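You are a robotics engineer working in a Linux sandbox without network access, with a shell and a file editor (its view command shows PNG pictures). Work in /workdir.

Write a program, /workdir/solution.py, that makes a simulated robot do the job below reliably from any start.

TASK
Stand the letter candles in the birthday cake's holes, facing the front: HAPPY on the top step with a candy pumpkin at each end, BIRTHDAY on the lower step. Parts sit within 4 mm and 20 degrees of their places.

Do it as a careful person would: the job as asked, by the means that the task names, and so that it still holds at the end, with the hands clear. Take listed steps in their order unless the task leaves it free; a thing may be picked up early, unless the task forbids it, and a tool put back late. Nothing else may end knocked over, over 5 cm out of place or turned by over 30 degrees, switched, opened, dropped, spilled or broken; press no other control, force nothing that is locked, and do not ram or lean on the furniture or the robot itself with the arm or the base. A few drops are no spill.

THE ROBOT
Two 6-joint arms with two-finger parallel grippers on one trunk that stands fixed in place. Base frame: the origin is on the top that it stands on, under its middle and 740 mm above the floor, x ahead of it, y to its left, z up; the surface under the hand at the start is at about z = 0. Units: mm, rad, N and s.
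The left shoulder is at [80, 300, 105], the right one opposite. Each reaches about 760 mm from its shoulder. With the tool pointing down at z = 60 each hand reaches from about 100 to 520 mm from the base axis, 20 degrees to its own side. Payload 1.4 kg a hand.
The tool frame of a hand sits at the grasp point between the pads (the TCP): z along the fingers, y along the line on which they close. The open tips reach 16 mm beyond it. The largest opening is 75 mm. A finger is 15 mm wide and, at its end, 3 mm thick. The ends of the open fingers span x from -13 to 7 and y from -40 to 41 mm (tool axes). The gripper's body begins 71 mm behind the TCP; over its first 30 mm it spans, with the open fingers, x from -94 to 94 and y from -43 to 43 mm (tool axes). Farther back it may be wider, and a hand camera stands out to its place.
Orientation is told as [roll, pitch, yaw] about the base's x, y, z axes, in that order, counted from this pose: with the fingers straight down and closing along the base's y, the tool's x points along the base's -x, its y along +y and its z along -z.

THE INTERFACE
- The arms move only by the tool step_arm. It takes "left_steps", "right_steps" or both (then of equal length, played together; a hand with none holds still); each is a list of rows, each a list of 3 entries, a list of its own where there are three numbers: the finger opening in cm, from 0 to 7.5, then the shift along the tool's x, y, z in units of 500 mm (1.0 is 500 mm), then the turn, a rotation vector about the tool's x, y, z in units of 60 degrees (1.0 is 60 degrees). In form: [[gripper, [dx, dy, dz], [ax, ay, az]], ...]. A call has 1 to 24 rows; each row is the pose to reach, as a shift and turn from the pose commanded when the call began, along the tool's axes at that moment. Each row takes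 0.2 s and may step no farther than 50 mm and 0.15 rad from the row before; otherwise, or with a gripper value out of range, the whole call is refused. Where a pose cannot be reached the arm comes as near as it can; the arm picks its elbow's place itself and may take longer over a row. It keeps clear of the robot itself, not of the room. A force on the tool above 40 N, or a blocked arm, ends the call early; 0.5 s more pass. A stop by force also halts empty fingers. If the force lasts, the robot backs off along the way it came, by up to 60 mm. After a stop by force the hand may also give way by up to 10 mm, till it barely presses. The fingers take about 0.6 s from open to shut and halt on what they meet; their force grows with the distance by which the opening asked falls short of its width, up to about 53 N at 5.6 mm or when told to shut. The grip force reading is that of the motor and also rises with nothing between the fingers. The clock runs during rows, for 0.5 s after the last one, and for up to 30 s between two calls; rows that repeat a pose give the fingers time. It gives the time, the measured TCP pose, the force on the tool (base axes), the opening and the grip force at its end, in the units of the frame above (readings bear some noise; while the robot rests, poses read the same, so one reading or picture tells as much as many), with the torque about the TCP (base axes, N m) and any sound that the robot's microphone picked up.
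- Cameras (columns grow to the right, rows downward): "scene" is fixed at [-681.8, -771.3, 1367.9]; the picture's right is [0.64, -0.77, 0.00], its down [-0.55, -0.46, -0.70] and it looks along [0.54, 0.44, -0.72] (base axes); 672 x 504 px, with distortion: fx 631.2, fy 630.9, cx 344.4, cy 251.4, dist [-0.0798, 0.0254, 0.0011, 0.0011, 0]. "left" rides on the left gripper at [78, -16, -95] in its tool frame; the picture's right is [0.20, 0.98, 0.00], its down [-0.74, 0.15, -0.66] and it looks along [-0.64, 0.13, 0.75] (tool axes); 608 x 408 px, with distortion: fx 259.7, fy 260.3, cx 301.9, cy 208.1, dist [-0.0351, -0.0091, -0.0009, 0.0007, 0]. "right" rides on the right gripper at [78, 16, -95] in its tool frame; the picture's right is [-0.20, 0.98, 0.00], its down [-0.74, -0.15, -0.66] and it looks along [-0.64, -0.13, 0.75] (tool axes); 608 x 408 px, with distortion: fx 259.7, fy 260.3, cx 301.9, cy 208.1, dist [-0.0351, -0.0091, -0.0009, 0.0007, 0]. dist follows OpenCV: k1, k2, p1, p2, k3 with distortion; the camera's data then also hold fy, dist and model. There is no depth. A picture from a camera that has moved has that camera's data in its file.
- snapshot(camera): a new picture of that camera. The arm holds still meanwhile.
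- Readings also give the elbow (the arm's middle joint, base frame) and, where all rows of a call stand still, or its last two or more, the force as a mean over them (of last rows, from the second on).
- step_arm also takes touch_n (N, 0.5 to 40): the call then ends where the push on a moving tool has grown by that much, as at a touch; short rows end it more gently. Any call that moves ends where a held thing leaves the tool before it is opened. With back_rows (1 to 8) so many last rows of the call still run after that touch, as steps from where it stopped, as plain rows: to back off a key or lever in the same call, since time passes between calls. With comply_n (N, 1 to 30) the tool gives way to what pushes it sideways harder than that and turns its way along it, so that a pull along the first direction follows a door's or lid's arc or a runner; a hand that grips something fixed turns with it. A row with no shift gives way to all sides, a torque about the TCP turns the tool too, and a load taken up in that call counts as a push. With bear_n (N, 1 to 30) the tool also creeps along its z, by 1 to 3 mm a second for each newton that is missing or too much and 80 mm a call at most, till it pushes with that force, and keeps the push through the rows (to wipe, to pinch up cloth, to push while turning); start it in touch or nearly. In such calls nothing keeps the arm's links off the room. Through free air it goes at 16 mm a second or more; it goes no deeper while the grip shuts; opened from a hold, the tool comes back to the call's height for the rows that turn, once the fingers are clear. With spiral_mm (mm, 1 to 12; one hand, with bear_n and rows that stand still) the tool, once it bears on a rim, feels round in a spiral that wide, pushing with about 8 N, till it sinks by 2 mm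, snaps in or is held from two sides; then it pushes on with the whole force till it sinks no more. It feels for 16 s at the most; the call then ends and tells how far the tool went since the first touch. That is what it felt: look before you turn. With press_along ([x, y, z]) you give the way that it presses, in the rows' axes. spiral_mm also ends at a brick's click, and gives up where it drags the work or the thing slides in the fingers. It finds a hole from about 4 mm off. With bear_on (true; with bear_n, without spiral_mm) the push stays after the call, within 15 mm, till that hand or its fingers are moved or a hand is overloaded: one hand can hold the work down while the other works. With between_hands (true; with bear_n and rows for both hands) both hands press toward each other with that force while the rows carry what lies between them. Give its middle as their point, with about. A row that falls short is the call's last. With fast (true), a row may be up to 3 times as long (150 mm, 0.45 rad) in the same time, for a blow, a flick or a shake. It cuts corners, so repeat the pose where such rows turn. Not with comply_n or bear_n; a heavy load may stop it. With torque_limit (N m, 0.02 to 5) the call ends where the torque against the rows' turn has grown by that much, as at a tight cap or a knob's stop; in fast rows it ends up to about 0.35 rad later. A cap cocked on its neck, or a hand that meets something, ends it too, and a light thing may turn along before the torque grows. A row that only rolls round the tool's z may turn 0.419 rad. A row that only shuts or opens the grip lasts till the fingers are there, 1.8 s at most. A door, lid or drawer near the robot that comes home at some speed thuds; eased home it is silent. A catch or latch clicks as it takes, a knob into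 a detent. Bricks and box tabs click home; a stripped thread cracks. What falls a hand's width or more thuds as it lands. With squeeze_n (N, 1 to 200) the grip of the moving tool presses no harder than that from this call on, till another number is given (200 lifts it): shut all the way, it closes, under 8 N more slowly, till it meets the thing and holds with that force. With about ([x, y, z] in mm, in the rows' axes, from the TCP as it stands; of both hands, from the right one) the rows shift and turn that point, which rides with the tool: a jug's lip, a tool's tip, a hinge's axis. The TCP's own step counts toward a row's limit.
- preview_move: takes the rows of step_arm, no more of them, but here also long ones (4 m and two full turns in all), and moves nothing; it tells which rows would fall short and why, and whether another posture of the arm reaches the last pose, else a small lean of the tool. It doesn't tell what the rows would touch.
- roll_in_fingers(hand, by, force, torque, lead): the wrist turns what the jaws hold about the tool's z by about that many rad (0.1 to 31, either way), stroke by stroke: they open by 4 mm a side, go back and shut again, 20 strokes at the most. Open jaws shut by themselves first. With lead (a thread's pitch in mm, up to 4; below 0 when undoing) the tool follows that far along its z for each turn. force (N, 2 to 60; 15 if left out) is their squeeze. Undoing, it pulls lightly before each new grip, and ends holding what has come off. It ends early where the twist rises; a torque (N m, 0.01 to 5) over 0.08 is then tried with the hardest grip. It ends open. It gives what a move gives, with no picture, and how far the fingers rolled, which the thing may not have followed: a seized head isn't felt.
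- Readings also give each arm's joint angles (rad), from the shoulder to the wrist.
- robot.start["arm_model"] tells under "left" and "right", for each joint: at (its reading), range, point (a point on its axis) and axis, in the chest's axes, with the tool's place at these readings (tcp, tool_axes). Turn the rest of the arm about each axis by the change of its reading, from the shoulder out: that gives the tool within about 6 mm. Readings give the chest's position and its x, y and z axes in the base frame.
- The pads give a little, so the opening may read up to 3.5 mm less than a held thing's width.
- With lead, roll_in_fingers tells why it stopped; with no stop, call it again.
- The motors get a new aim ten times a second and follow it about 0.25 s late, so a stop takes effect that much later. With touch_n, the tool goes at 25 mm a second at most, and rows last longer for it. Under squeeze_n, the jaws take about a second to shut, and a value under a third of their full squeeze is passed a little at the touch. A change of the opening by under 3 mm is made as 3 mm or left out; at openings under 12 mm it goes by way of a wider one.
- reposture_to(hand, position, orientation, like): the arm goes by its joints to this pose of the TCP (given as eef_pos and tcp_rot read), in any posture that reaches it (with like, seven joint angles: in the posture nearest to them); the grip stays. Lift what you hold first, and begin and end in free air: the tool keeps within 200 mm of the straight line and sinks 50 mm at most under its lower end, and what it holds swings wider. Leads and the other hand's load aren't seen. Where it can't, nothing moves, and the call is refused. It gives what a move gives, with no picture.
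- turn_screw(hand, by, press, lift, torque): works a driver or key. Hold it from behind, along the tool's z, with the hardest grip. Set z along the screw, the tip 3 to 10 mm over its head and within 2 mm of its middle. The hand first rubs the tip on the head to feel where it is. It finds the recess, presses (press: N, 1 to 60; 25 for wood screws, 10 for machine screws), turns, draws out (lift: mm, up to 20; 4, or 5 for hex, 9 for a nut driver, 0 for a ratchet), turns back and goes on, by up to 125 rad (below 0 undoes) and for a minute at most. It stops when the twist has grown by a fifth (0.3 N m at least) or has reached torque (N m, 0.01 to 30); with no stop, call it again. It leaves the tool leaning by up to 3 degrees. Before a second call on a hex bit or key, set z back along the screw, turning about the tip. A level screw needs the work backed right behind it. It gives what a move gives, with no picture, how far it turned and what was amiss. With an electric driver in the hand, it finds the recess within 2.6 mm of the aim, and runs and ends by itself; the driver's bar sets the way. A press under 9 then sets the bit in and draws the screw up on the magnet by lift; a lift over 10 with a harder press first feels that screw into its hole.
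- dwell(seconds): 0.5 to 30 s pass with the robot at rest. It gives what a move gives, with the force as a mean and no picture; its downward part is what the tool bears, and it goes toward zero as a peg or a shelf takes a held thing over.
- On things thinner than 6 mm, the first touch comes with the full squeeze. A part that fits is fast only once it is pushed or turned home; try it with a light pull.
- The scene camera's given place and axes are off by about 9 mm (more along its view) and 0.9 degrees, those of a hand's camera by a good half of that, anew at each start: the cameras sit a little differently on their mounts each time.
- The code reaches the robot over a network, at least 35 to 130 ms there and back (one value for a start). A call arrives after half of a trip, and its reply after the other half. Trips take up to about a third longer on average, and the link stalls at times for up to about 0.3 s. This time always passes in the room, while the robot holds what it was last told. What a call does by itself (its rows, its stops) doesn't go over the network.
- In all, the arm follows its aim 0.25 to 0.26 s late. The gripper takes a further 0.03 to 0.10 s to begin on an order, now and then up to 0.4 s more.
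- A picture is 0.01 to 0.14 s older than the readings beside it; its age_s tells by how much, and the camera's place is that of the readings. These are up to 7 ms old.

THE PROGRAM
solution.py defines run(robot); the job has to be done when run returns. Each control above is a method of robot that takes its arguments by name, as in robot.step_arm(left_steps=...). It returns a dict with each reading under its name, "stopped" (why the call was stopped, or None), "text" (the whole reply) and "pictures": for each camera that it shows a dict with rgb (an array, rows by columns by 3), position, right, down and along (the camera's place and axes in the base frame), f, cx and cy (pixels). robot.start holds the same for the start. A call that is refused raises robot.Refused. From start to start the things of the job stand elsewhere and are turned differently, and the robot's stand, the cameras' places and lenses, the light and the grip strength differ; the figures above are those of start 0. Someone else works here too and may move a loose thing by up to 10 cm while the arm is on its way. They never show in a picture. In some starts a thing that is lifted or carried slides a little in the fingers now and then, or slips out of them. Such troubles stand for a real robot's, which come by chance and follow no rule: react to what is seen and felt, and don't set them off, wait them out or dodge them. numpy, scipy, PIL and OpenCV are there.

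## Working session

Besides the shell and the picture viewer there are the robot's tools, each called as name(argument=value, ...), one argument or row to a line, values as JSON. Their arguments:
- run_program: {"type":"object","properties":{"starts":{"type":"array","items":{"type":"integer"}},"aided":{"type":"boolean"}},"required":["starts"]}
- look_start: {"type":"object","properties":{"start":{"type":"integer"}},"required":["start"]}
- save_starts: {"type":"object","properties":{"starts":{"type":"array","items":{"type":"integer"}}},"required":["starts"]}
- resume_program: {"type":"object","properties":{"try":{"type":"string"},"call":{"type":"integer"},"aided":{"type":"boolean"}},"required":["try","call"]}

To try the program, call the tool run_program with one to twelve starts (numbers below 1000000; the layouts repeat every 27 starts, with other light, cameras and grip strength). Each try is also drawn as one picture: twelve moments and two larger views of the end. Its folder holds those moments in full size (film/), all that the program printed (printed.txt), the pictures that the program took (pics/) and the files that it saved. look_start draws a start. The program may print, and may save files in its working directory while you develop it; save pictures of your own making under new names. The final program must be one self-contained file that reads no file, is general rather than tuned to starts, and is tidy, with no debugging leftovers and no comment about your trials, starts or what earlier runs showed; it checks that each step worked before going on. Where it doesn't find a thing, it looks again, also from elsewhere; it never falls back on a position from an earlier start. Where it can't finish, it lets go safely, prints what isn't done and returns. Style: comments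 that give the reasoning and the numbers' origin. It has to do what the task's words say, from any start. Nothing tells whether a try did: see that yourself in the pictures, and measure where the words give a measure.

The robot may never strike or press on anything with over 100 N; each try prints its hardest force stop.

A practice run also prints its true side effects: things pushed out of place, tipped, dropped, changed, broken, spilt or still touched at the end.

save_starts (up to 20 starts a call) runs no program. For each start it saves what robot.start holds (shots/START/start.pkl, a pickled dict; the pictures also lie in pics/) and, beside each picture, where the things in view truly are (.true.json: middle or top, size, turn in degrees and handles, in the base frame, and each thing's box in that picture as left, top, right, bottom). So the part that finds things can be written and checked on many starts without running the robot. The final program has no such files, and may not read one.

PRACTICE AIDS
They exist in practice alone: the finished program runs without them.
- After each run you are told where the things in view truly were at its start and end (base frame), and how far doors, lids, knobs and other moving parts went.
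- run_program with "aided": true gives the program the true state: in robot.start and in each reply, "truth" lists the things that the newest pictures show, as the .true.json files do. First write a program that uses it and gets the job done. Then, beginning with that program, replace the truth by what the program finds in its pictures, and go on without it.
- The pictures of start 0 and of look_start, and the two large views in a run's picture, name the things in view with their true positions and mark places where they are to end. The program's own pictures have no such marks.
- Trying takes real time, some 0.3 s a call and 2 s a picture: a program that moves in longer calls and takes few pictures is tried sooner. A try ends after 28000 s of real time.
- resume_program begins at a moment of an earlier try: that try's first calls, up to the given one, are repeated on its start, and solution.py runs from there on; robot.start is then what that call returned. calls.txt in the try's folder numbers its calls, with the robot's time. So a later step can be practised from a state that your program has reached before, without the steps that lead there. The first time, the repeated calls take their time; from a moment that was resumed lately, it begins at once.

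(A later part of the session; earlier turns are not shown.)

```bash
cd /workdir; wc -l src/*.py dev/*.py; cat src/90_job.py
```

```text
   177 src/10_geom.py
   109 src/20_solid.py
   192 src/30_picture.py
   178 src/40_models.py
   161 src/60_arm.py
   114 src/70_world.py
   150 src/75_things.py
   207 src/77_parts.py
   196 src/80_plan.py
   225 src/90_job.py
    39 dev/an.py
    13 dev/an2.py
    27 dev/an3.py
    77 dev/base.py
    65 dev/boot.py
    28 dev/cakeposes.py
    29 dev/cam.py
    20 dev/col0.py
    32 dev/dbg.py
    32 dev/e1.py
    41 dev/e2.py
    30 dev/e3.py
    18 dev/e4.py
    33 dev/e5.py
    58 dev/fing.py
    59 dev/hov.py
    11 dev/logs.py
    14 dev/ls_truth.py
    31 dev/m1.py
    57 dev/m2.py
    43 dev/m3.py
    22 dev/m4.py
    50 dev/m5.py
    37 dev/m6.py
    14 dev/m7.py
    10 dev/m8.py
    12 dev/m9.py
    14 dev/mont.py
    34 dev/p1.py
    49 dev/p2.py
    39 dev/p3.py
    49 dev/pairs.py
    18 dev/pd.py
    18 dev/ph.py
    23 dev/ph2.py
     8 dev/pics.py
    18 dev/pk.py
    24 dev/pr.py
    20 dev/pr2.py
    58 dev/ps.py
    14 dev/ps2.py
    15 dev/q.py
    22 dev/reach.py
    62 dev/rings.py
    12 dev/rp.py
    12 dev/s1.py
    24 dev/shapes.py
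     9 dev/sub.py
    17 dev/t1.py
    17 dev/t10.py
    14 dev/t11.py
     9 dev/t12.py
    28 dev/t13.py
    10 dev/t14.py
    15 dev/t2.py
    12 dev/t3.py
    13 dev/t4.py
     9 dev/t5.py
    20 dev/t6.py
    17 dev/t7.py
    12 dev/t8.py
    12 dev/t9.py
    11 dev/truth.py
    25 dev/vis0.py
    24 dev/wrap.py
    37 dev/x_probe.py
  3455 total


# --------------------------------------------------------------------------------------
# The job
# --------------------------------------------------------------------------------------

class Changed(Exception):
    """Something is not as the plan took it to be."""


# Postures as the TCP's bearing (degrees, outward), radius and height, the lean and the roll.
SWEEP = [(35, 230, 220, 19, -100), (-5, 210, 220, 19, -60), (-35, 230, 220, 19, -10), (-58, 280, 220, 19, 35)]


def travel(world, arm, q):
    """Goes to a posture if there is a free way."""
    path = path_to(world, arm, q)
    if path is not None:
        arm.follow(path)
    return path is not None


def park(world, arm):
    q = posture(arm, *SWEEP[0])
    return np.abs(arm.true_angles() - q).max() < 0.2 or travel(world, arm, q)


def go(world, arm, q):
    """Goes to a posture with the other arm out of the way."""
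    if not park(world, arm.other):
        park(world, arm)
        park(world, arm.other)
    if not (travel(world, arm, q) or park(world, arm) and travel(world, arm, q)):
        raise Blocked(f"the {arm.name} arm finds no free way")


def look(world, arm, at=None):
    view = arm.look()
    for thing in sorted(world.things, key=lambda thing: thing is not at):
        track(world, view, thing, insist=thing is at)
    DBG("look", view)
    return view


def look_from_best(world, points, face, tried, at=None):
    room, screens = Room(world), [(thing.pose, thing.model.shape) for thing in world.things]
    options = []
    for arm in world.arms:
        arm.opening = 0
        options += [(*option, arm) for option in itertools.islice(lookouts(room, arm, points, face, tried, screens), 1)]
    _, q, eye, arm = max(options, key=lambda option: option[0])
    tried.append(eye)
    go(world, arm, q)
    return look(world, arm, at)


def look_over(world, thing, tried):
    """A view of the faces of all that stands on a thing."""
    return look_from_best(world, apply(thing.pose, thing.model.holes + 20 * UP), thing.pose[:3, 1], tried, thing)


def survey(world, robot):
    views = [View(arm, robot.start["pictures"][arm.name]) for arm in world.arms]
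    for view in views:
        find_fingers(world, view)
        discover(world, view)
    for arm in world.arms:
        arm.anchor()
        arm.opening = 0
        park(world, arm)
    for arm in world.arms:
        for stand in SWEEP:
            go(world, arm, posture(arm, *stand))
            views.append(look(world, arm))
            discover(world, views[-1])
    for block in world.blocks:
        views.append(look_over(world, block, []))
        inspect(world, views, block)
    DBG("survey", world)


def seen_pose(view, thing):
    """A thing's pose for the next short move: as this view shows it, with the arm's error in it."""
    if thing not in view.found:
        DBG("BLIND", thing.model.name)
    return view.camera @ view.pose_of(thing)


def overlook(world, arm, thing, tool):
    """Goes over a tool pose, above all that may stand on the thing, and looks."""
    top = stages(arm, tool, thing.model.height)[-1]
    # Drawn back toward the camera's side as far as it has risen, the hand keeps the thing in sight.
    back = tool[:3, 0] * (1, 1, 0) * min(top[2, 3] - tool[2, 3], 90) / np.linalg.norm(tool[:2, 0])
    room = Room(world)
    for share in (1, 0.6, 0.3, 0):
        T = pose(p=share * back) @ raised(tool, HOVER)
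        if arm.spare(T) > 0.05 or share == 0:
            q = way_up(arm, arm.kin.angles(T), thing.model.height)[-1]
            if room.clearance_of(arm, q) > MARGIN - 1:
                break
    go(world, arm, q)
    return look(world, arm, thing)


def apart(A, B):
    """How far two poses differ, with a degree counted as a millimetre."""
    return np.linalg.norm(six(inv(A) @ B) / np.repeat([1, DEG], 3))


def take(world, part, arm, hold):
    kind, planned = part.kind, part.pose
    arm.opening = open_for(kind)
    view = overlook(world, arm, part.on, planned @ hold)
    base = seen_pose(view, part.on)
    if not confirm(world, view, part):
        DBG("THERE?")
    tool = base @ part.local @ hold
    if apart(part.pose, planned) > 15 or grip_cost(Room(world, part), arm, kind, part.pose @ hold) == math.inf:
        raise Changed(f"the {kind.name} stands otherwise than planned")
    pads = apply(inv(hold), kind.middle)
    for T in stages(arm, tool, part.on.model.height)[::-1]:
        arm.steer(T, pads, 2.0, tries=2)
    miss = arm.steer(tool, pads, 0.8)
    arm.fingers(0)
    local = inv(arm.tool()) @ base @ part.local
    DBG("closed", arm, miss, local)
    if abs(arm.width - kind.thickness) > 3:
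        raise Changed(f"the fingers did not close on the {kind.name}")
    height = part.on.model.height
    part.on, part.local, arm.held = None, squared(local, hold), part
    for T in stages(arm, tool, height):
        arm.steer(T, pads, 2.0, tries=2)


def squared(local, hold):
    """The pads centre a part between them and turn it flat to them: its pose in the tool then."""
    across = local[:3, :3] @ hold[:3, 1]
    return pose(rot(np.cross(across, (0, 1, 0))) @ local[:3, :3], local[:3, 3] * (1, 0, 1))


def watch(world, arm, thing, seat, tried):
    """Brings the other hand's camera to where it sees the held part's face and spike over a seat."""
    watcher, tool = arm.other, thing.pose @ seat @ inv(arm.held.local)
    watcher.opening = 0
    hover = raised(tool, SPIKE)
    postures = [arm.true_angles()] + [arm.kin.angles(T) for T in (tool, stages(arm, tool, thing.model.height)[-1])]
    room = Room(world, others=[solid for q in postures for solid in arm.body(q)])
    screens = [(other.pose, other.model.shape) for other in world.things] + arm.body(arm.kin.angles(hover))[:3]
    screens += [(part.pose, part.kind.bulk) for part in world.parts if part.on]
    points = apply(hover @ arm.held.local, [(0, 0, -21), (0, 0, -17), (0, 0, -10), (-11, 0, 2), (11, 0, 2)])
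    for _, q, eye in itertools.islice(lookouts(room, watcher, points, tool[:3, 1], tried, screens), 12):
        if travel(world, watcher, q):
            tried.append(eye)
            DBG("watch", np.linalg.norm(eye - points[0]), eye)
            if thing in look(world, watcher, thing).found:
                return
    raise Blocked(f"the {watcher.name} hand finds no place to watch from")


def put(world, part, arm, thing, seat):
    planned = thing.pose
    view = overlook(world, arm, thing, planned @ seat @ inv(part.local))
    if apart(thing.pose, planned) > 15:
        raise Changed(f"the {thing.model.name} has been moved")
    watch(world, arm, thing, seat, [])
    tool = seen_pose(view, thing) @ seat @ inv(part.local)
    tip = apply(part.local, TIP)
    depth = SPIKE - thing.model.seat
    for T in stages(arm, raised(tool, depth + 12), thing.model.height)[::-1][:-2]:
        arm.steer(T, tip, 2.0, tries=2)
    for gap in (12, 5, -2):
        miss = arm.steer(raised(tool, depth + gap), tip, 1.0)
        DBG("down", gap, miss, arm.force)
        own, side = look(world, arm, thing), look(world, arm.other, thing)
        DBG("pair", world, own, side, part, thing, seat)
        tool = seen_pose(own, thing) @ seat @ inv(part.local)
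    for height in (9, 5, 2):
        miss = arm.steer(raised(tool, height), tip, 2, tries=1)
    arm.fingers(open_for(part.kind))
    part.on, part.local, arm.held = thing, seat, None
    for T in stages(arm, tool, thing.model.height)[1:]:
        arm.steer(T, tip, 3.0, tries=1)
    view = look(world, arm.other, thing)
    if not confirm(world, view, part):
        DBG("STANDS?")


def in_place(world, part, hole):
    return (part.on is world.cake and part.kind.name == WANTED[hole] and part.hole == hole
            and (part.kind is Pumpkin or abs(yaw_of(part.local)) < 12 * DEG))


def fill(world, hole):
    for _ in range(6):
        if any(in_place(world, part, hole) for part in world.parts):
            return True
        held = [arm.held for arm in world.arms if arm.held]
        spare = held or [part for part in world.parts if part.kind.name == WANTED[hole]
                         and not any(in_place(world, part, other) for other in ORDER)]
        if not spare:
            return False
        (cost, move), part = min(((next_move(world, part, hole), part) for part in spare), key=lambda o: o[0][0])
        DBG("move", hole, part, cost, move)
        if cost == math.inf:
            return False
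        arm, hold, thing, seat = move
        try:
            if not held:
                take(world, part, arm, hold)
            put(world, part, arm, thing, seat)
        except Changed as change:
            print(change)
            if "moved" not in str(change) and "otherwise" not in str(change):
                raise
    return False


def run(robot):
    world = World([Arm(robot, name) for name in ("left", "right")])
    survey(world, robot)
    for hole in ORDER:
        if not fill(world, hole):
            print("not done", hole)
    for arm in world.arms:
        park(world, arm)
```

```bash
cd /workdir; cat src/77_parts.py
```

```text
# --------------------------------------------------------------------------------------
# Finding the candles and the pumpkins
# --------------------------------------------------------------------------------------

def patch(image, corner, size):
    return sample(image, corner + np.indices(size[::-1]).transpose(1, 2, 0)[..., ::-1])


def resemblance(view, kind, T, reach):
    """How well a part at the pose T, give or take reach pixels, covers the pixels of its colour
    and no others (0 to 1), and the ray to its middle where it does so best."""
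    shape, colour = kind.pieces[0]
    uv = view.px(apply(T, np.concatenate(shape.solids)))
    corner = np.floor(uv.min(axis=0)).astype(int) - 3
    size = np.ceil(uv.max(axis=0)).astype(int) + 4 - corner
    drawn = cv2.GaussianBlur(view.silhouette(T, shape, corner, size), (0, 0), 0.6)
    seen = patch(view.features[colour], corner - reach, size + 2 * reach)
    both = 2 * cv2.matchTemplate(seen, drawn, cv2.TM_CCORR)
    _, score, _, shift = cv2.minMaxLoc(both / (both + cv2.matchTemplate(seen, drawn, cv2.TM_SQDIFF) + 1e-6))
    return score, view.rays([view.px(apply(T, kind.middle)) + shift - reach])[0]


def onto_level(T, ray, height):
    """Where a ray from the camera meets a level of a thing at the pose T, in the thing's frame."""
    back = inv(T)
    way = back[:3, :3] @ ray
    return back[:3, 3] + way * (height - back[2, 3]) / way[2]


def in_sight(world, view, P, but=None):
    return view.shows(P) & ~hidden(CAMERA, P, covers(world, view, but))


YAWS = np.arange(24) * 15 * DEG


def recognise(world, views, thing, hole):
    """Which part stands at a hole: (kind, its foot's place, the evidence for each yaw), or None."""
    spot = thing.seat(hole)[:3, 3]
    corners = spot + box((-8, 8), (-8, 8), (5, 30))
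    views = [view for view in views if thing in view.found
             and in_sight(world, view, apply(view.pose_of(thing), corners)).all()]
    views = sorted(views, key=lambda view: np.linalg.norm(apply(view.pose_of(thing), spot)))[:4]
    best, most = None, 0.0
    for kind in KINDS.values():
        evidence, places, top = np.zeros(len(YAWS)), [], 0.0
        for view in views:
            T = view.pose_of(thing)
            middle = apply(T, spot + kind.middle)
            scale = view.focal[0] / middle[2]  # pixels to the millimetre
            reach = round(16 * scale)  # a part may stand beside its hole
            around = patch(view.features[kind.pieces[0][1]], view.px(middle) - 2 * reach, np.array([4 * reach] * 2))
            if around.sum() < 120 * scale ** 2:  # the thinnest letter covers twice that many square mm
                continue
            yaws = YAWS[:1 if kind is Pumpkin else 12 if kind.symmetric else 24]
            scores, rays = zip(*[resemblance(view, kind, T @ pose(rot([0, 0, yaw]), spot), reach) for yaw in yaws])
            foot = onto_level(T, rays[np.argmax(scores)], spot[2] + kind.middle[2]) - kind.middle
            if max(scores) > 0.7 and np.linalg.norm(foot - spot) < 20:
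                evidence += scale * np.maximum(np.resize(scores, len(YAWS)) - 0.5, 0)
                top = max(top, *scores)
                places.append(foot)
        if top > 0.78 and evidence.max() > most:
            best, most = (kind, np.median(places, axis=0), evidence), evidence.max()
    return best


def inspect(world, views, thing):
    """Adds the parts that stand in a thing's holes and are not known yet."""
    found = [(hole, recognise(world, views, thing, hole)) for hole in world.free_holes(thing)]
    found = [(hole, *result) for hole, result in found if result]
    # Letters on one block mostly face one way. That settles those that look alike from both sides.
    common = sum((evidence - np.roll(evidence, 12) for _, _, _, evidence in found), np.zeros(len(YAWS)))
    front = np.angle(common @ np.exp(1j * YAWS))
    for hole, kind, foot, evidence in found:
        k = (evidence * (1 + 0.02 * np.sign(np.cos(YAWS - front)))).argmax()
        before, top, after = evidence[[k - 1, k, (k + 1) % len(YAWS)]]
        yaw = YAWS[k] + 7.5 * DEG * (before - after) / (before - 2 * top + after - 1e-9)
        seat = thing.seat(hole, yaw)
        world.parts.append(Part(kind, thing, seat if np.linalg.norm(foot - seat[:3, 3]) < 6 else pose(seat[:3, :3], foot)))
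    thing.inspected = True


def part_edges(view, T, pieces, others):
    """The edges that show of a part at the pose T. pieces are its (shape, colour)."""
    eye, groups = inv(T)[:3, 3], []
    for shape, colour in pieces:
        group = shape.creases(eye) if shape is FOOT else shape.outline(eye, 2 * np.linalg.norm(eye) / view.focal[0])
        own = [(T, other) for other, _ in pieces if other is not shape]
        P = apply(T, group[0])
        groups.append(select(group + (colour,), ~hidden(CAMERA, P, others, 0.3) & ~hidden(CAMERA, P, own, -0.1)))
    return groups


def confirm(world, view, part):
    """Checks that a standing part is where it is thought to be, and refines its pose."""
    T = view.pose_of(part.on)
    play = 1.0 if part.hole is not None else 5.0
    spread = spread_of(play, play, 1.5, 1.5 * DEG, 1.5 * DEG, 1e-4 if part.kind is Pumpkin else 8 * DEG)
    others = covers(world, view, part)
    fit = Fit(view, T @ part.local, spread, lambda guess: part_edges(view, guess, part.kind.pieces, others))
    DBG("confirm", view, part, fit)
    if fit.met < 12 or fit.share < 0.55:
        return False
    part.local = inv(T) @ fit.T
    return True


def bell(offsets, spread):
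    """The normal density, up to a factor, of offsets (... x n) with the covariance spread."""
    return np.exp(-0.5 * np.sum(offsets @ np.linalg.inv(spread) * offsets, axis=-1))


PADS = np.array([0.0, 0.0, 10.0])  # their middle, in the tool frame
STEPS = np.arange(-12, 12.1, 0.5)
GRID = np.stack(np.meshgrid(STEPS, STEPS), -1).astype(np.float32)  # mm


class Hold:
    """The odds for how a part sits in the fingers. The flat pads let it turn about their middle and
    shift between them, and nothing else. The hand's own camera sees it edge on, which leaves
    the turn open; the other hand's camera sees its face, but small. Together they settle it."""

    TURNS = np.arange(-33, 33.1, 1.5) * DEG

    def __init__(self, part):
        self.part, self.taken = part, part.local
        self.odds = self.around(2 * DEG, 2.0)  # how well a part's pose is known when it is taken

    def around(self, turn, shift):
        odds = bell(self.TURNS[:, None], spread_of(turn))[:, None, None] * bell(GRID, spread_of(shift, shift))
        return odds / odds.sum()

    def local(self, turn, x=0.0, z=0.0):
        return pose(rot([0, turn, 0]), PADS + (x, 0, z)) @ pose(p=-PADS) @ self.taken

    def matches(self, world, view, tool):
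        """For each turn and each shift of GRID across the line of sight, how many pixels of the
        part's edges lie on edges of the picture. Also the shift that a move of the tool makes."""
        kind = self.part.kind
        (shape, colour), foot = kind.pieces[0], apply(self.taken, (0, 0, 0))
        pieces = [(shape, colour)] + [(pale, None) for pale in kind.pale]
        others = covers(world, view, self.part) + [(tool, gripper(round(kind.thickness)))]
        scale = view.focal[0] / apply(tool, foot)[2]
        falls = -2.5 * np.dstack(np.gradient(view.features[colour])[::-1])  # 1 on a sharp edge
        table = np.zeros(self.odds.shape)
        for turn, scores in zip(self.TURNS, table):
            T = tool @ self.local(turn)
            for P, along, outward, coloured in part_edges(view, T, pieces, others):
                if len(P):
                    uv, J, across = view.normals(T, P, along, outward)
                    length = np.minimum(np.linalg.norm(np.einsum("nij,nj->ni", J[..., :3], along), axis=1), 1.5)
                    if not coloured:
                        across = np.c_[across[:, 0] ** 2 - across[:, 1] ** 2, 2 * across.prod(axis=1)]
                    seen = sample(falls if coloured else view.grain, uv[:, None] + scale * GRID.reshape(-1, 2))
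                    # An edge that isn't there counts a fifth against.
                    scores += (np.einsum("nsk,nk->s", seen, length[:, None] * across) - 0.2 * length.sum()).reshape(scores.shape)
        return table, view.motion(tool, foot[None])[1][0, :, :3] / scale

    def weigh(self, table, J, spread):
        """Takes in a view's table of matches, given the covariance of the tool's place in that view."""
        kernel = bell(GRID, J @ spread @ J.T + spread_of(0.3, 0.3))
        at = (GRID @ J[:, [0, 2]].T - STEPS[0]) * 2
        likelihood = np.exp(table - table.max())
        for odds, layer in zip(self.odds, likelihood):
            odds *= np.maximum(sample(cv2.filter2D(layer, -1, kernel), at), 0) + 1e-7
        self.odds /= self.odds.sum()

    def update(self, world, own, side, tool, spread):
        """Takes in a view from each hand. tool is the tool's pose in the second, spread the covariance
        of its place. Sets the part's pose in the fingers, and gives how far the tool is truly off
        that place (in its own axes), and how far the spike's tip may be from where it seems."""
        self.odds = 0.97 * self.odds + 0.03 * self.around(20 * DEG, 3.5)  # it may have slid meanwhile
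        # Points along an edge err together, so it takes several for one unit of log odds.
        table, J = self.matches(world, own, inv(own.arm.mount))
        self.weigh(table / OPT["own"], J, spread_of(0.5, 0.5, 0.5))
        table, J = self.matches(world, side, tool)
        table /= OPT["side"]
        self.weigh(table, J, spread)

        turns = self.odds.sum(axis=(1, 2))
        near = np.abs(self.TURNS - self.TURNS[ndimage.uniform_filter1d(turns, 3).argmax()]) < 5 * DEG
        turn = np.average(self.TURNS[near], weights=turns[near])
        shift = np.average(GRID.reshape(-1, 2), axis=0, weights=self.odds[near].sum(axis=0).ravel())
        self.part.local = self.local(turn, *shift)
        left, seen = GRID - J[:, [0, 2]] @ shift, J @ spread @ J.T + spread_of(0.3, 0.3)
        layer = table[np.abs(self.TURNS - turn).argmin()]
        left = np.average(left.reshape(-1, 2), axis=0, weights=(np.exp(layer - layer.max()) * bell(left, seen)).ravel() + 1e-12)
        doubt = np.linalg.norm(self.part.kind.middle - TIP) / 2 * math.sqrt(turns @ (self.TURNS - turn) ** 2)
        DBG("hold", turn, shift, doubt, left)
        return spread @ J.T @ np.linalg.solve(seen, left), doubt


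OPT = dict(own=4.0, side=2.0, floor=0.8)


def sight(world, hold, own, side, thing):
    """From a view of each hand: the thing's pose as the carrying arm has to take it for its next
    short move, and how far the spike's tip may be from where it seems."""
    (here, first), (there, second) = (
        (view.found[thing].T, view.found[thing].spread) if thing in view.found else world.expect(view, thing.place)
        for view in (own, side))
    tool = inv(own.arm.mount @ here)  # in the thing's frame
    lever = adjoint(inv(tool @ pose(p=hold.taken[:3, 3])))[:3]
    off, doubt = hold.update(world, own, side, there @ tool, lever @ (first + second) @ lever.T + OPT["floor"] ** 2 * np.eye(3))
    return own.camera @ inv(own.arm.mount) @ pose(p=-off) @ inv(tool), doubt
```

```bash
cd /workdir; cat src/80_plan.py
```

```text
# --------------------------------------------------------------------------------------
# Planning: what is in the way, paths, and which grips take a part to its hole
# --------------------------------------------------------------------------------------

HOVER = SPIKE + 13  # the lift at which a spike, or the fingers' ends, are well clear
MARGIN = 18.0  # on long moves the tool cuts corners and trails its command by half of that
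TILTS = np.array([0, 8, 14, 20, 26, 32, 38]) * DEG
# The robot's camera pole and the arms' pedestals
POSTS = Shape([turned([(52, 0), (52, 50)], 8), turned([(35, 0), (35, 500)], 8)]
              + [turned([(55, 0), (55, 140)], 8) + (60, y, 0) for y in (300, -300)], 25)


class Room:
    """Everything that an arm must not touch, but for one part. others are further (pose, shape)."""

    def __init__(self, world, without=None, others=()):
        standing = [(thing.pose, thing.model.shape) for thing in world.things]
        # The instruction card stands behind the things and leans back by 30 degrees.
        self.rear = max([apply(T, shape.points)[:, 0].max() for T, shape in standing], default=300)
        standing += [(np.eye(4), POSTS), *others]
        self.large = [(inv(T), shape) for T, shape in standing]
        standing += [(part.pose, part.kind.bulk) for part in world.parts if part is not without and part.on]
        self.points = np.concatenate([apply(T, shape.points) for T, shape in standing])

    def clearance(self, T, shape):
        own = apply(T, shape.points)
        gaps = [own[:, 2].min(), (self.rear - own[:, 0] + own[:, 2] * math.tan(30 * DEG)).min() + 20]
        gaps += [thing.distance(apply(back, own)).min() for back, thing in self.large]
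        near = np.all((self.points > own.min(axis=0) - 40) & (self.points < own.max(axis=0) + 40), axis=1)
        if near.any():
            gaps.append(shape.distance(apply(inv(T), self.points[near])).min())
        return min(gaps)

    def clearance_of(self, arm, q):
        """From the forearm on; the upper arm stays over its own pedestal."""
        return min(self.clearance(T, shape) for T, shape in arm.body(q)[1:])


def lowest(arm, q):
    return min(apply(T, shape.points)[:, 2].min() for T, shape in arm.body(q)[2:])


def way_up(arm, q, height):
    """Postures about 5 mm apart, from q until the hand and its load are MARGIN over a height.
    The tool rises straight while the wrist allows it. Then the shoulder lifts it, or the elbow
    where that would draw the wrist too near the turret."""
    way = [q]
    while len(way) < 70 and lowest(arm, q) < height + MARGIN:
        tool = arm.kin.tool(q)
        if arm.spare(raised(tool, 5)) > min(0.03, arm.spare(tool) - 0.003):
            q = arm.kin.angles(raised(tool, 5))
        else:
            q = q - 0.015 * np.eye(6)[1 if arm.kin.radius(q) > 80 else 2]
        way.append(q)
    return np.array(way)


def stages(arm, tool, height):
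    """Tool poses on the way up from one to over a height, closer together at the low end."""
    way = way_up(arm, arm.kin.angles(tool), height)
    return [arm.kin.tool(way[k]) for k in np.unique(np.minimum([1, 2, 4, 7, 11, 16, 22, 30, 70], len(way) - 1))]


def path_to(world, arm, goal):
    """Up, across and down again, or None. The way across lies over the height of the decorated
    cake everywhere, since things may be moved meanwhile."""
    room, start = Room(world, others=arm.other.body(arm.other.true_angles())), arm.true_angles()
    up, down = way_up(arm, start, Cake.height), way_up(arm, goal, Cake.height)

    def free(path, end):
        needed = min(MARGIN, room.clearance_of(arm, end)) - MARGIN / 2
        return all(room.clearance_of(arm, q) > needed for q in path)

    if not (free(up[::3], start) and free(down[::3], goal)):
        return None
    tighter = min(up[-1], down[-1], key=lambda q: room.clearance_of(arm, q))
    arch = np.outer(np.sin(np.linspace(0, math.pi, 121)), (0, 0.6, 0.5, 0, 0, 0))
    for rise in (0, 0.1, 0.2, 0.35):
        for across in (np.linspace(up[-1], down[-1], 121), arm.kin.between(up[-1], down[-1], 121)):  # a swing, or straight
            across = across - rise * arch
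            if all(lowest(arm, q) > Cake.height + MARGIN / 2 and arm.kin.radius(q) > 40 for q in across[::4]) \
                    and free(across[::4], tighter):
                return np.r_[up, across, down[::-1]]
    return None


def grip(kind, turn, tilt):
    """The tool's pose in a standing part's frame: the fingers close on its two faces (turn 0 or
    pi), and lean along them with the camera going down. The pads' middle is 10 mm past the TCP."""
    return pose(rot([0, 0, turn]) @ DOWN @ rot([0, -tilt, 0]), kind.middle) @ pose(p=(0, 0, -10))


def open_for(kind):
    return round(kind.thickness + 15)


def grip_cost(room, arm, kind, tool):
    """How awkward it is to take or leave a part with this tool pose; infinite if it can't be done."""
    spare = min(arm.spare(T) for T in (tool, raised(tool, HOVER)))
    if spare < 0.02:
        return math.inf
    gap = min(room.clearance(tool, hand(round(opening), arm.side)) for opening in (kind.thickness, open_for(kind)))
    if gap < 2:
        return math.inf
    return 60 * max(0, 0.12 - spare) + 1.2 * max(0, 8 - gap)


def next_move(world, part, hole):
    """The best route of a part to a hole of the cake: its cost and its first move (arm, grip,
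    thing, the part's pose on that thing). Where no single grip serves at both ends, the part is
    stood in a free hole on the way, at any yaw, and taken anew: twice at the most."""
    room, kind, known = Room(world, part), part.kind, {}
    yaws = np.arange(-5, 7) * 30 * DEG

    def costs(T, grips):
        for arm, hold, _ in grips:
            tool = T @ hold
            key = arm, (tool.round(2) + 0).tobytes()
            if key not in known:
                known[key] = grip_cost(room, arm, kind, tool)
            yield known[key]

    def table(stops, grips):
        return np.array([list(costs(thing.pose @ seat, grips)) for thing, seat in stops])

    def best(stops, onward):
        total = table(stops, firsts) + [price for _, _, price in firsts] + np.reshape(onward, (-1, 1))
        stop, first = np.unravel_index(total.argmin(), total.shape)
        return total[stop, first], (*firsts[first][:2], *stops[stop])

    # At about 20 degrees the hand's camera sees the spike, and the fingers stand clear of neighbours.
    grips = [(arm, grip(kind, turn, tilt), 10 + 8 * abs(tilt - 20 * DEG))
             for arm in world.arms for turn in (yaws if kind is Pumpkin else (0, math.pi)) for tilt in TILTS]
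    firsts = [(arm, inv(part.local), 10.0) for arm in world.arms if arm.held is part] \
        or [(arm, hold, price + cost) for (arm, hold, price), cost in zip(grips, costs(part.pose, grips))
            if cost < math.inf]
    if not firsts:
        return math.inf, None
    # A pumpkin is round, so it may arrive at any yaw; facing the front is a little better.
    turns = yaws if kind is Pumpkin else np.zeros(1)
    goals = [(world.cake, world.cake.seat(hole, yaw)) for yaw in turns]
    direct = best(goals, np.abs(turns))
    if direct[0] < 21:  # two moves never cost less
        return direct
    stops = [(thing, thing.seat(index, yaw))
             for thing in world.things for index in world.free_holes(thing, part) for yaw in yaws
             # In another of its own holes it would seem to be set out of its order.
             if thing is not world.cake or index == hole or WANTED[index] != kind.name]
    extra = np.array([0 if thing is world.cake else 3 for thing, _ in stops])  # blocks have narrower holes
    at_stop, prices = table(stops, grips), np.array([price for _, _, price in grips])
    onward = extra + (at_stop + prices + table(goals, grips).min(axis=0)).min(axis=1)
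    onward = np.minimum(onward, extra + (at_stop + prices + (at_stop + onward[:, None]).min(axis=0)).min(axis=1))
    return min(direct, best(stops, onward), key=lambda route: route[0])


def posture(arm, bearing, radius, z, lean, roll):
    """From the TCP's bearing (degrees, outward), radius and height, and the tool's lean and roll."""
    turret = rot([0, 0, arm.side * bearing * DEG])
    return arm.kin.angles(pose(turret @ rot([0, -lean * DEG, 0]) @ rot([0, 0, arm.side * roll * DEG]) @ DOWN,
                               np.r_[arm.kin.base, z] + radius * turret[:, 0]))


@functools.cache
def postures_to_look(arm):
    """A spread of postures with room at every joint, and the base's pose in the camera at each."""
    postures = [posture(arm, *stand) for stand in itertools.product(
        range(-100, 76, 10), range(130, 620, 50), (130, 190, 250), range(5, 66, 15), range(-120, 121, 30))]
    postures = [q for q in postures if arm.kin.spare(q) > 0.12 and q[1] > -35 * DEG]
    return np.array(postures), np.array([inv(arm.kin.tool(q) @ arm.given_mount) for q in postures])


def lookouts(room, arm, points, face, tried, screens):
    """Postures, as (worth, posture, the camera's place), that show the points large and nearly
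    along +-face past the screens, well away from the places that were tried. Best first."""
    postures, backs = postures_to_look(arm)
    P = np.einsum("nij,kj->nki", backs[:, :3, :3], points) + backs[:, None, :3, 3]
    x, y = P[..., 0] / P[..., 2], P[..., 1] / P[..., 2]
    # Well inside the picture, and off the wedge that the shut fingers fill below its middle
    shown = (P[..., 2] > 0) & (np.abs(x) < 0.9) & (np.abs(y) < 0.58) & (y < 1.2 * np.abs(x) - 0.18)
    far = np.linalg.norm(P, axis=2)
    along = np.abs(np.einsum("nij,j,nki->nk", backs[:, :3, :3], face, P)) / far
    worth = shown * (0.4 + along) / np.maximum(far, 190)
    eyes = -np.einsum("nij,ni->nj", backs[:, :3, :3], backs[:, :3, 3])
    for eye in tried:
        worth *= np.clip(np.linalg.norm(eyes - eye, axis=1, keepdims=True) / 120, 0, 1)
    options = []
    for k in np.argsort(-worth.mean(axis=1))[:1500]:
        options.sort(key=lambda option: -option[0])
        while options and options[0][0] >= worth[k].mean():
            yield options.pop(0)
        seen = np.mean(worth[k] * ~hidden(eyes[k], points, screens)) * np.mean(shown[k])
        if seen > 0 and room.clearance_of(arm, postures[k]) > 2 * MARGIN:
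            options.append((seen, postures[k], eyes[k]))
    yield from options
```

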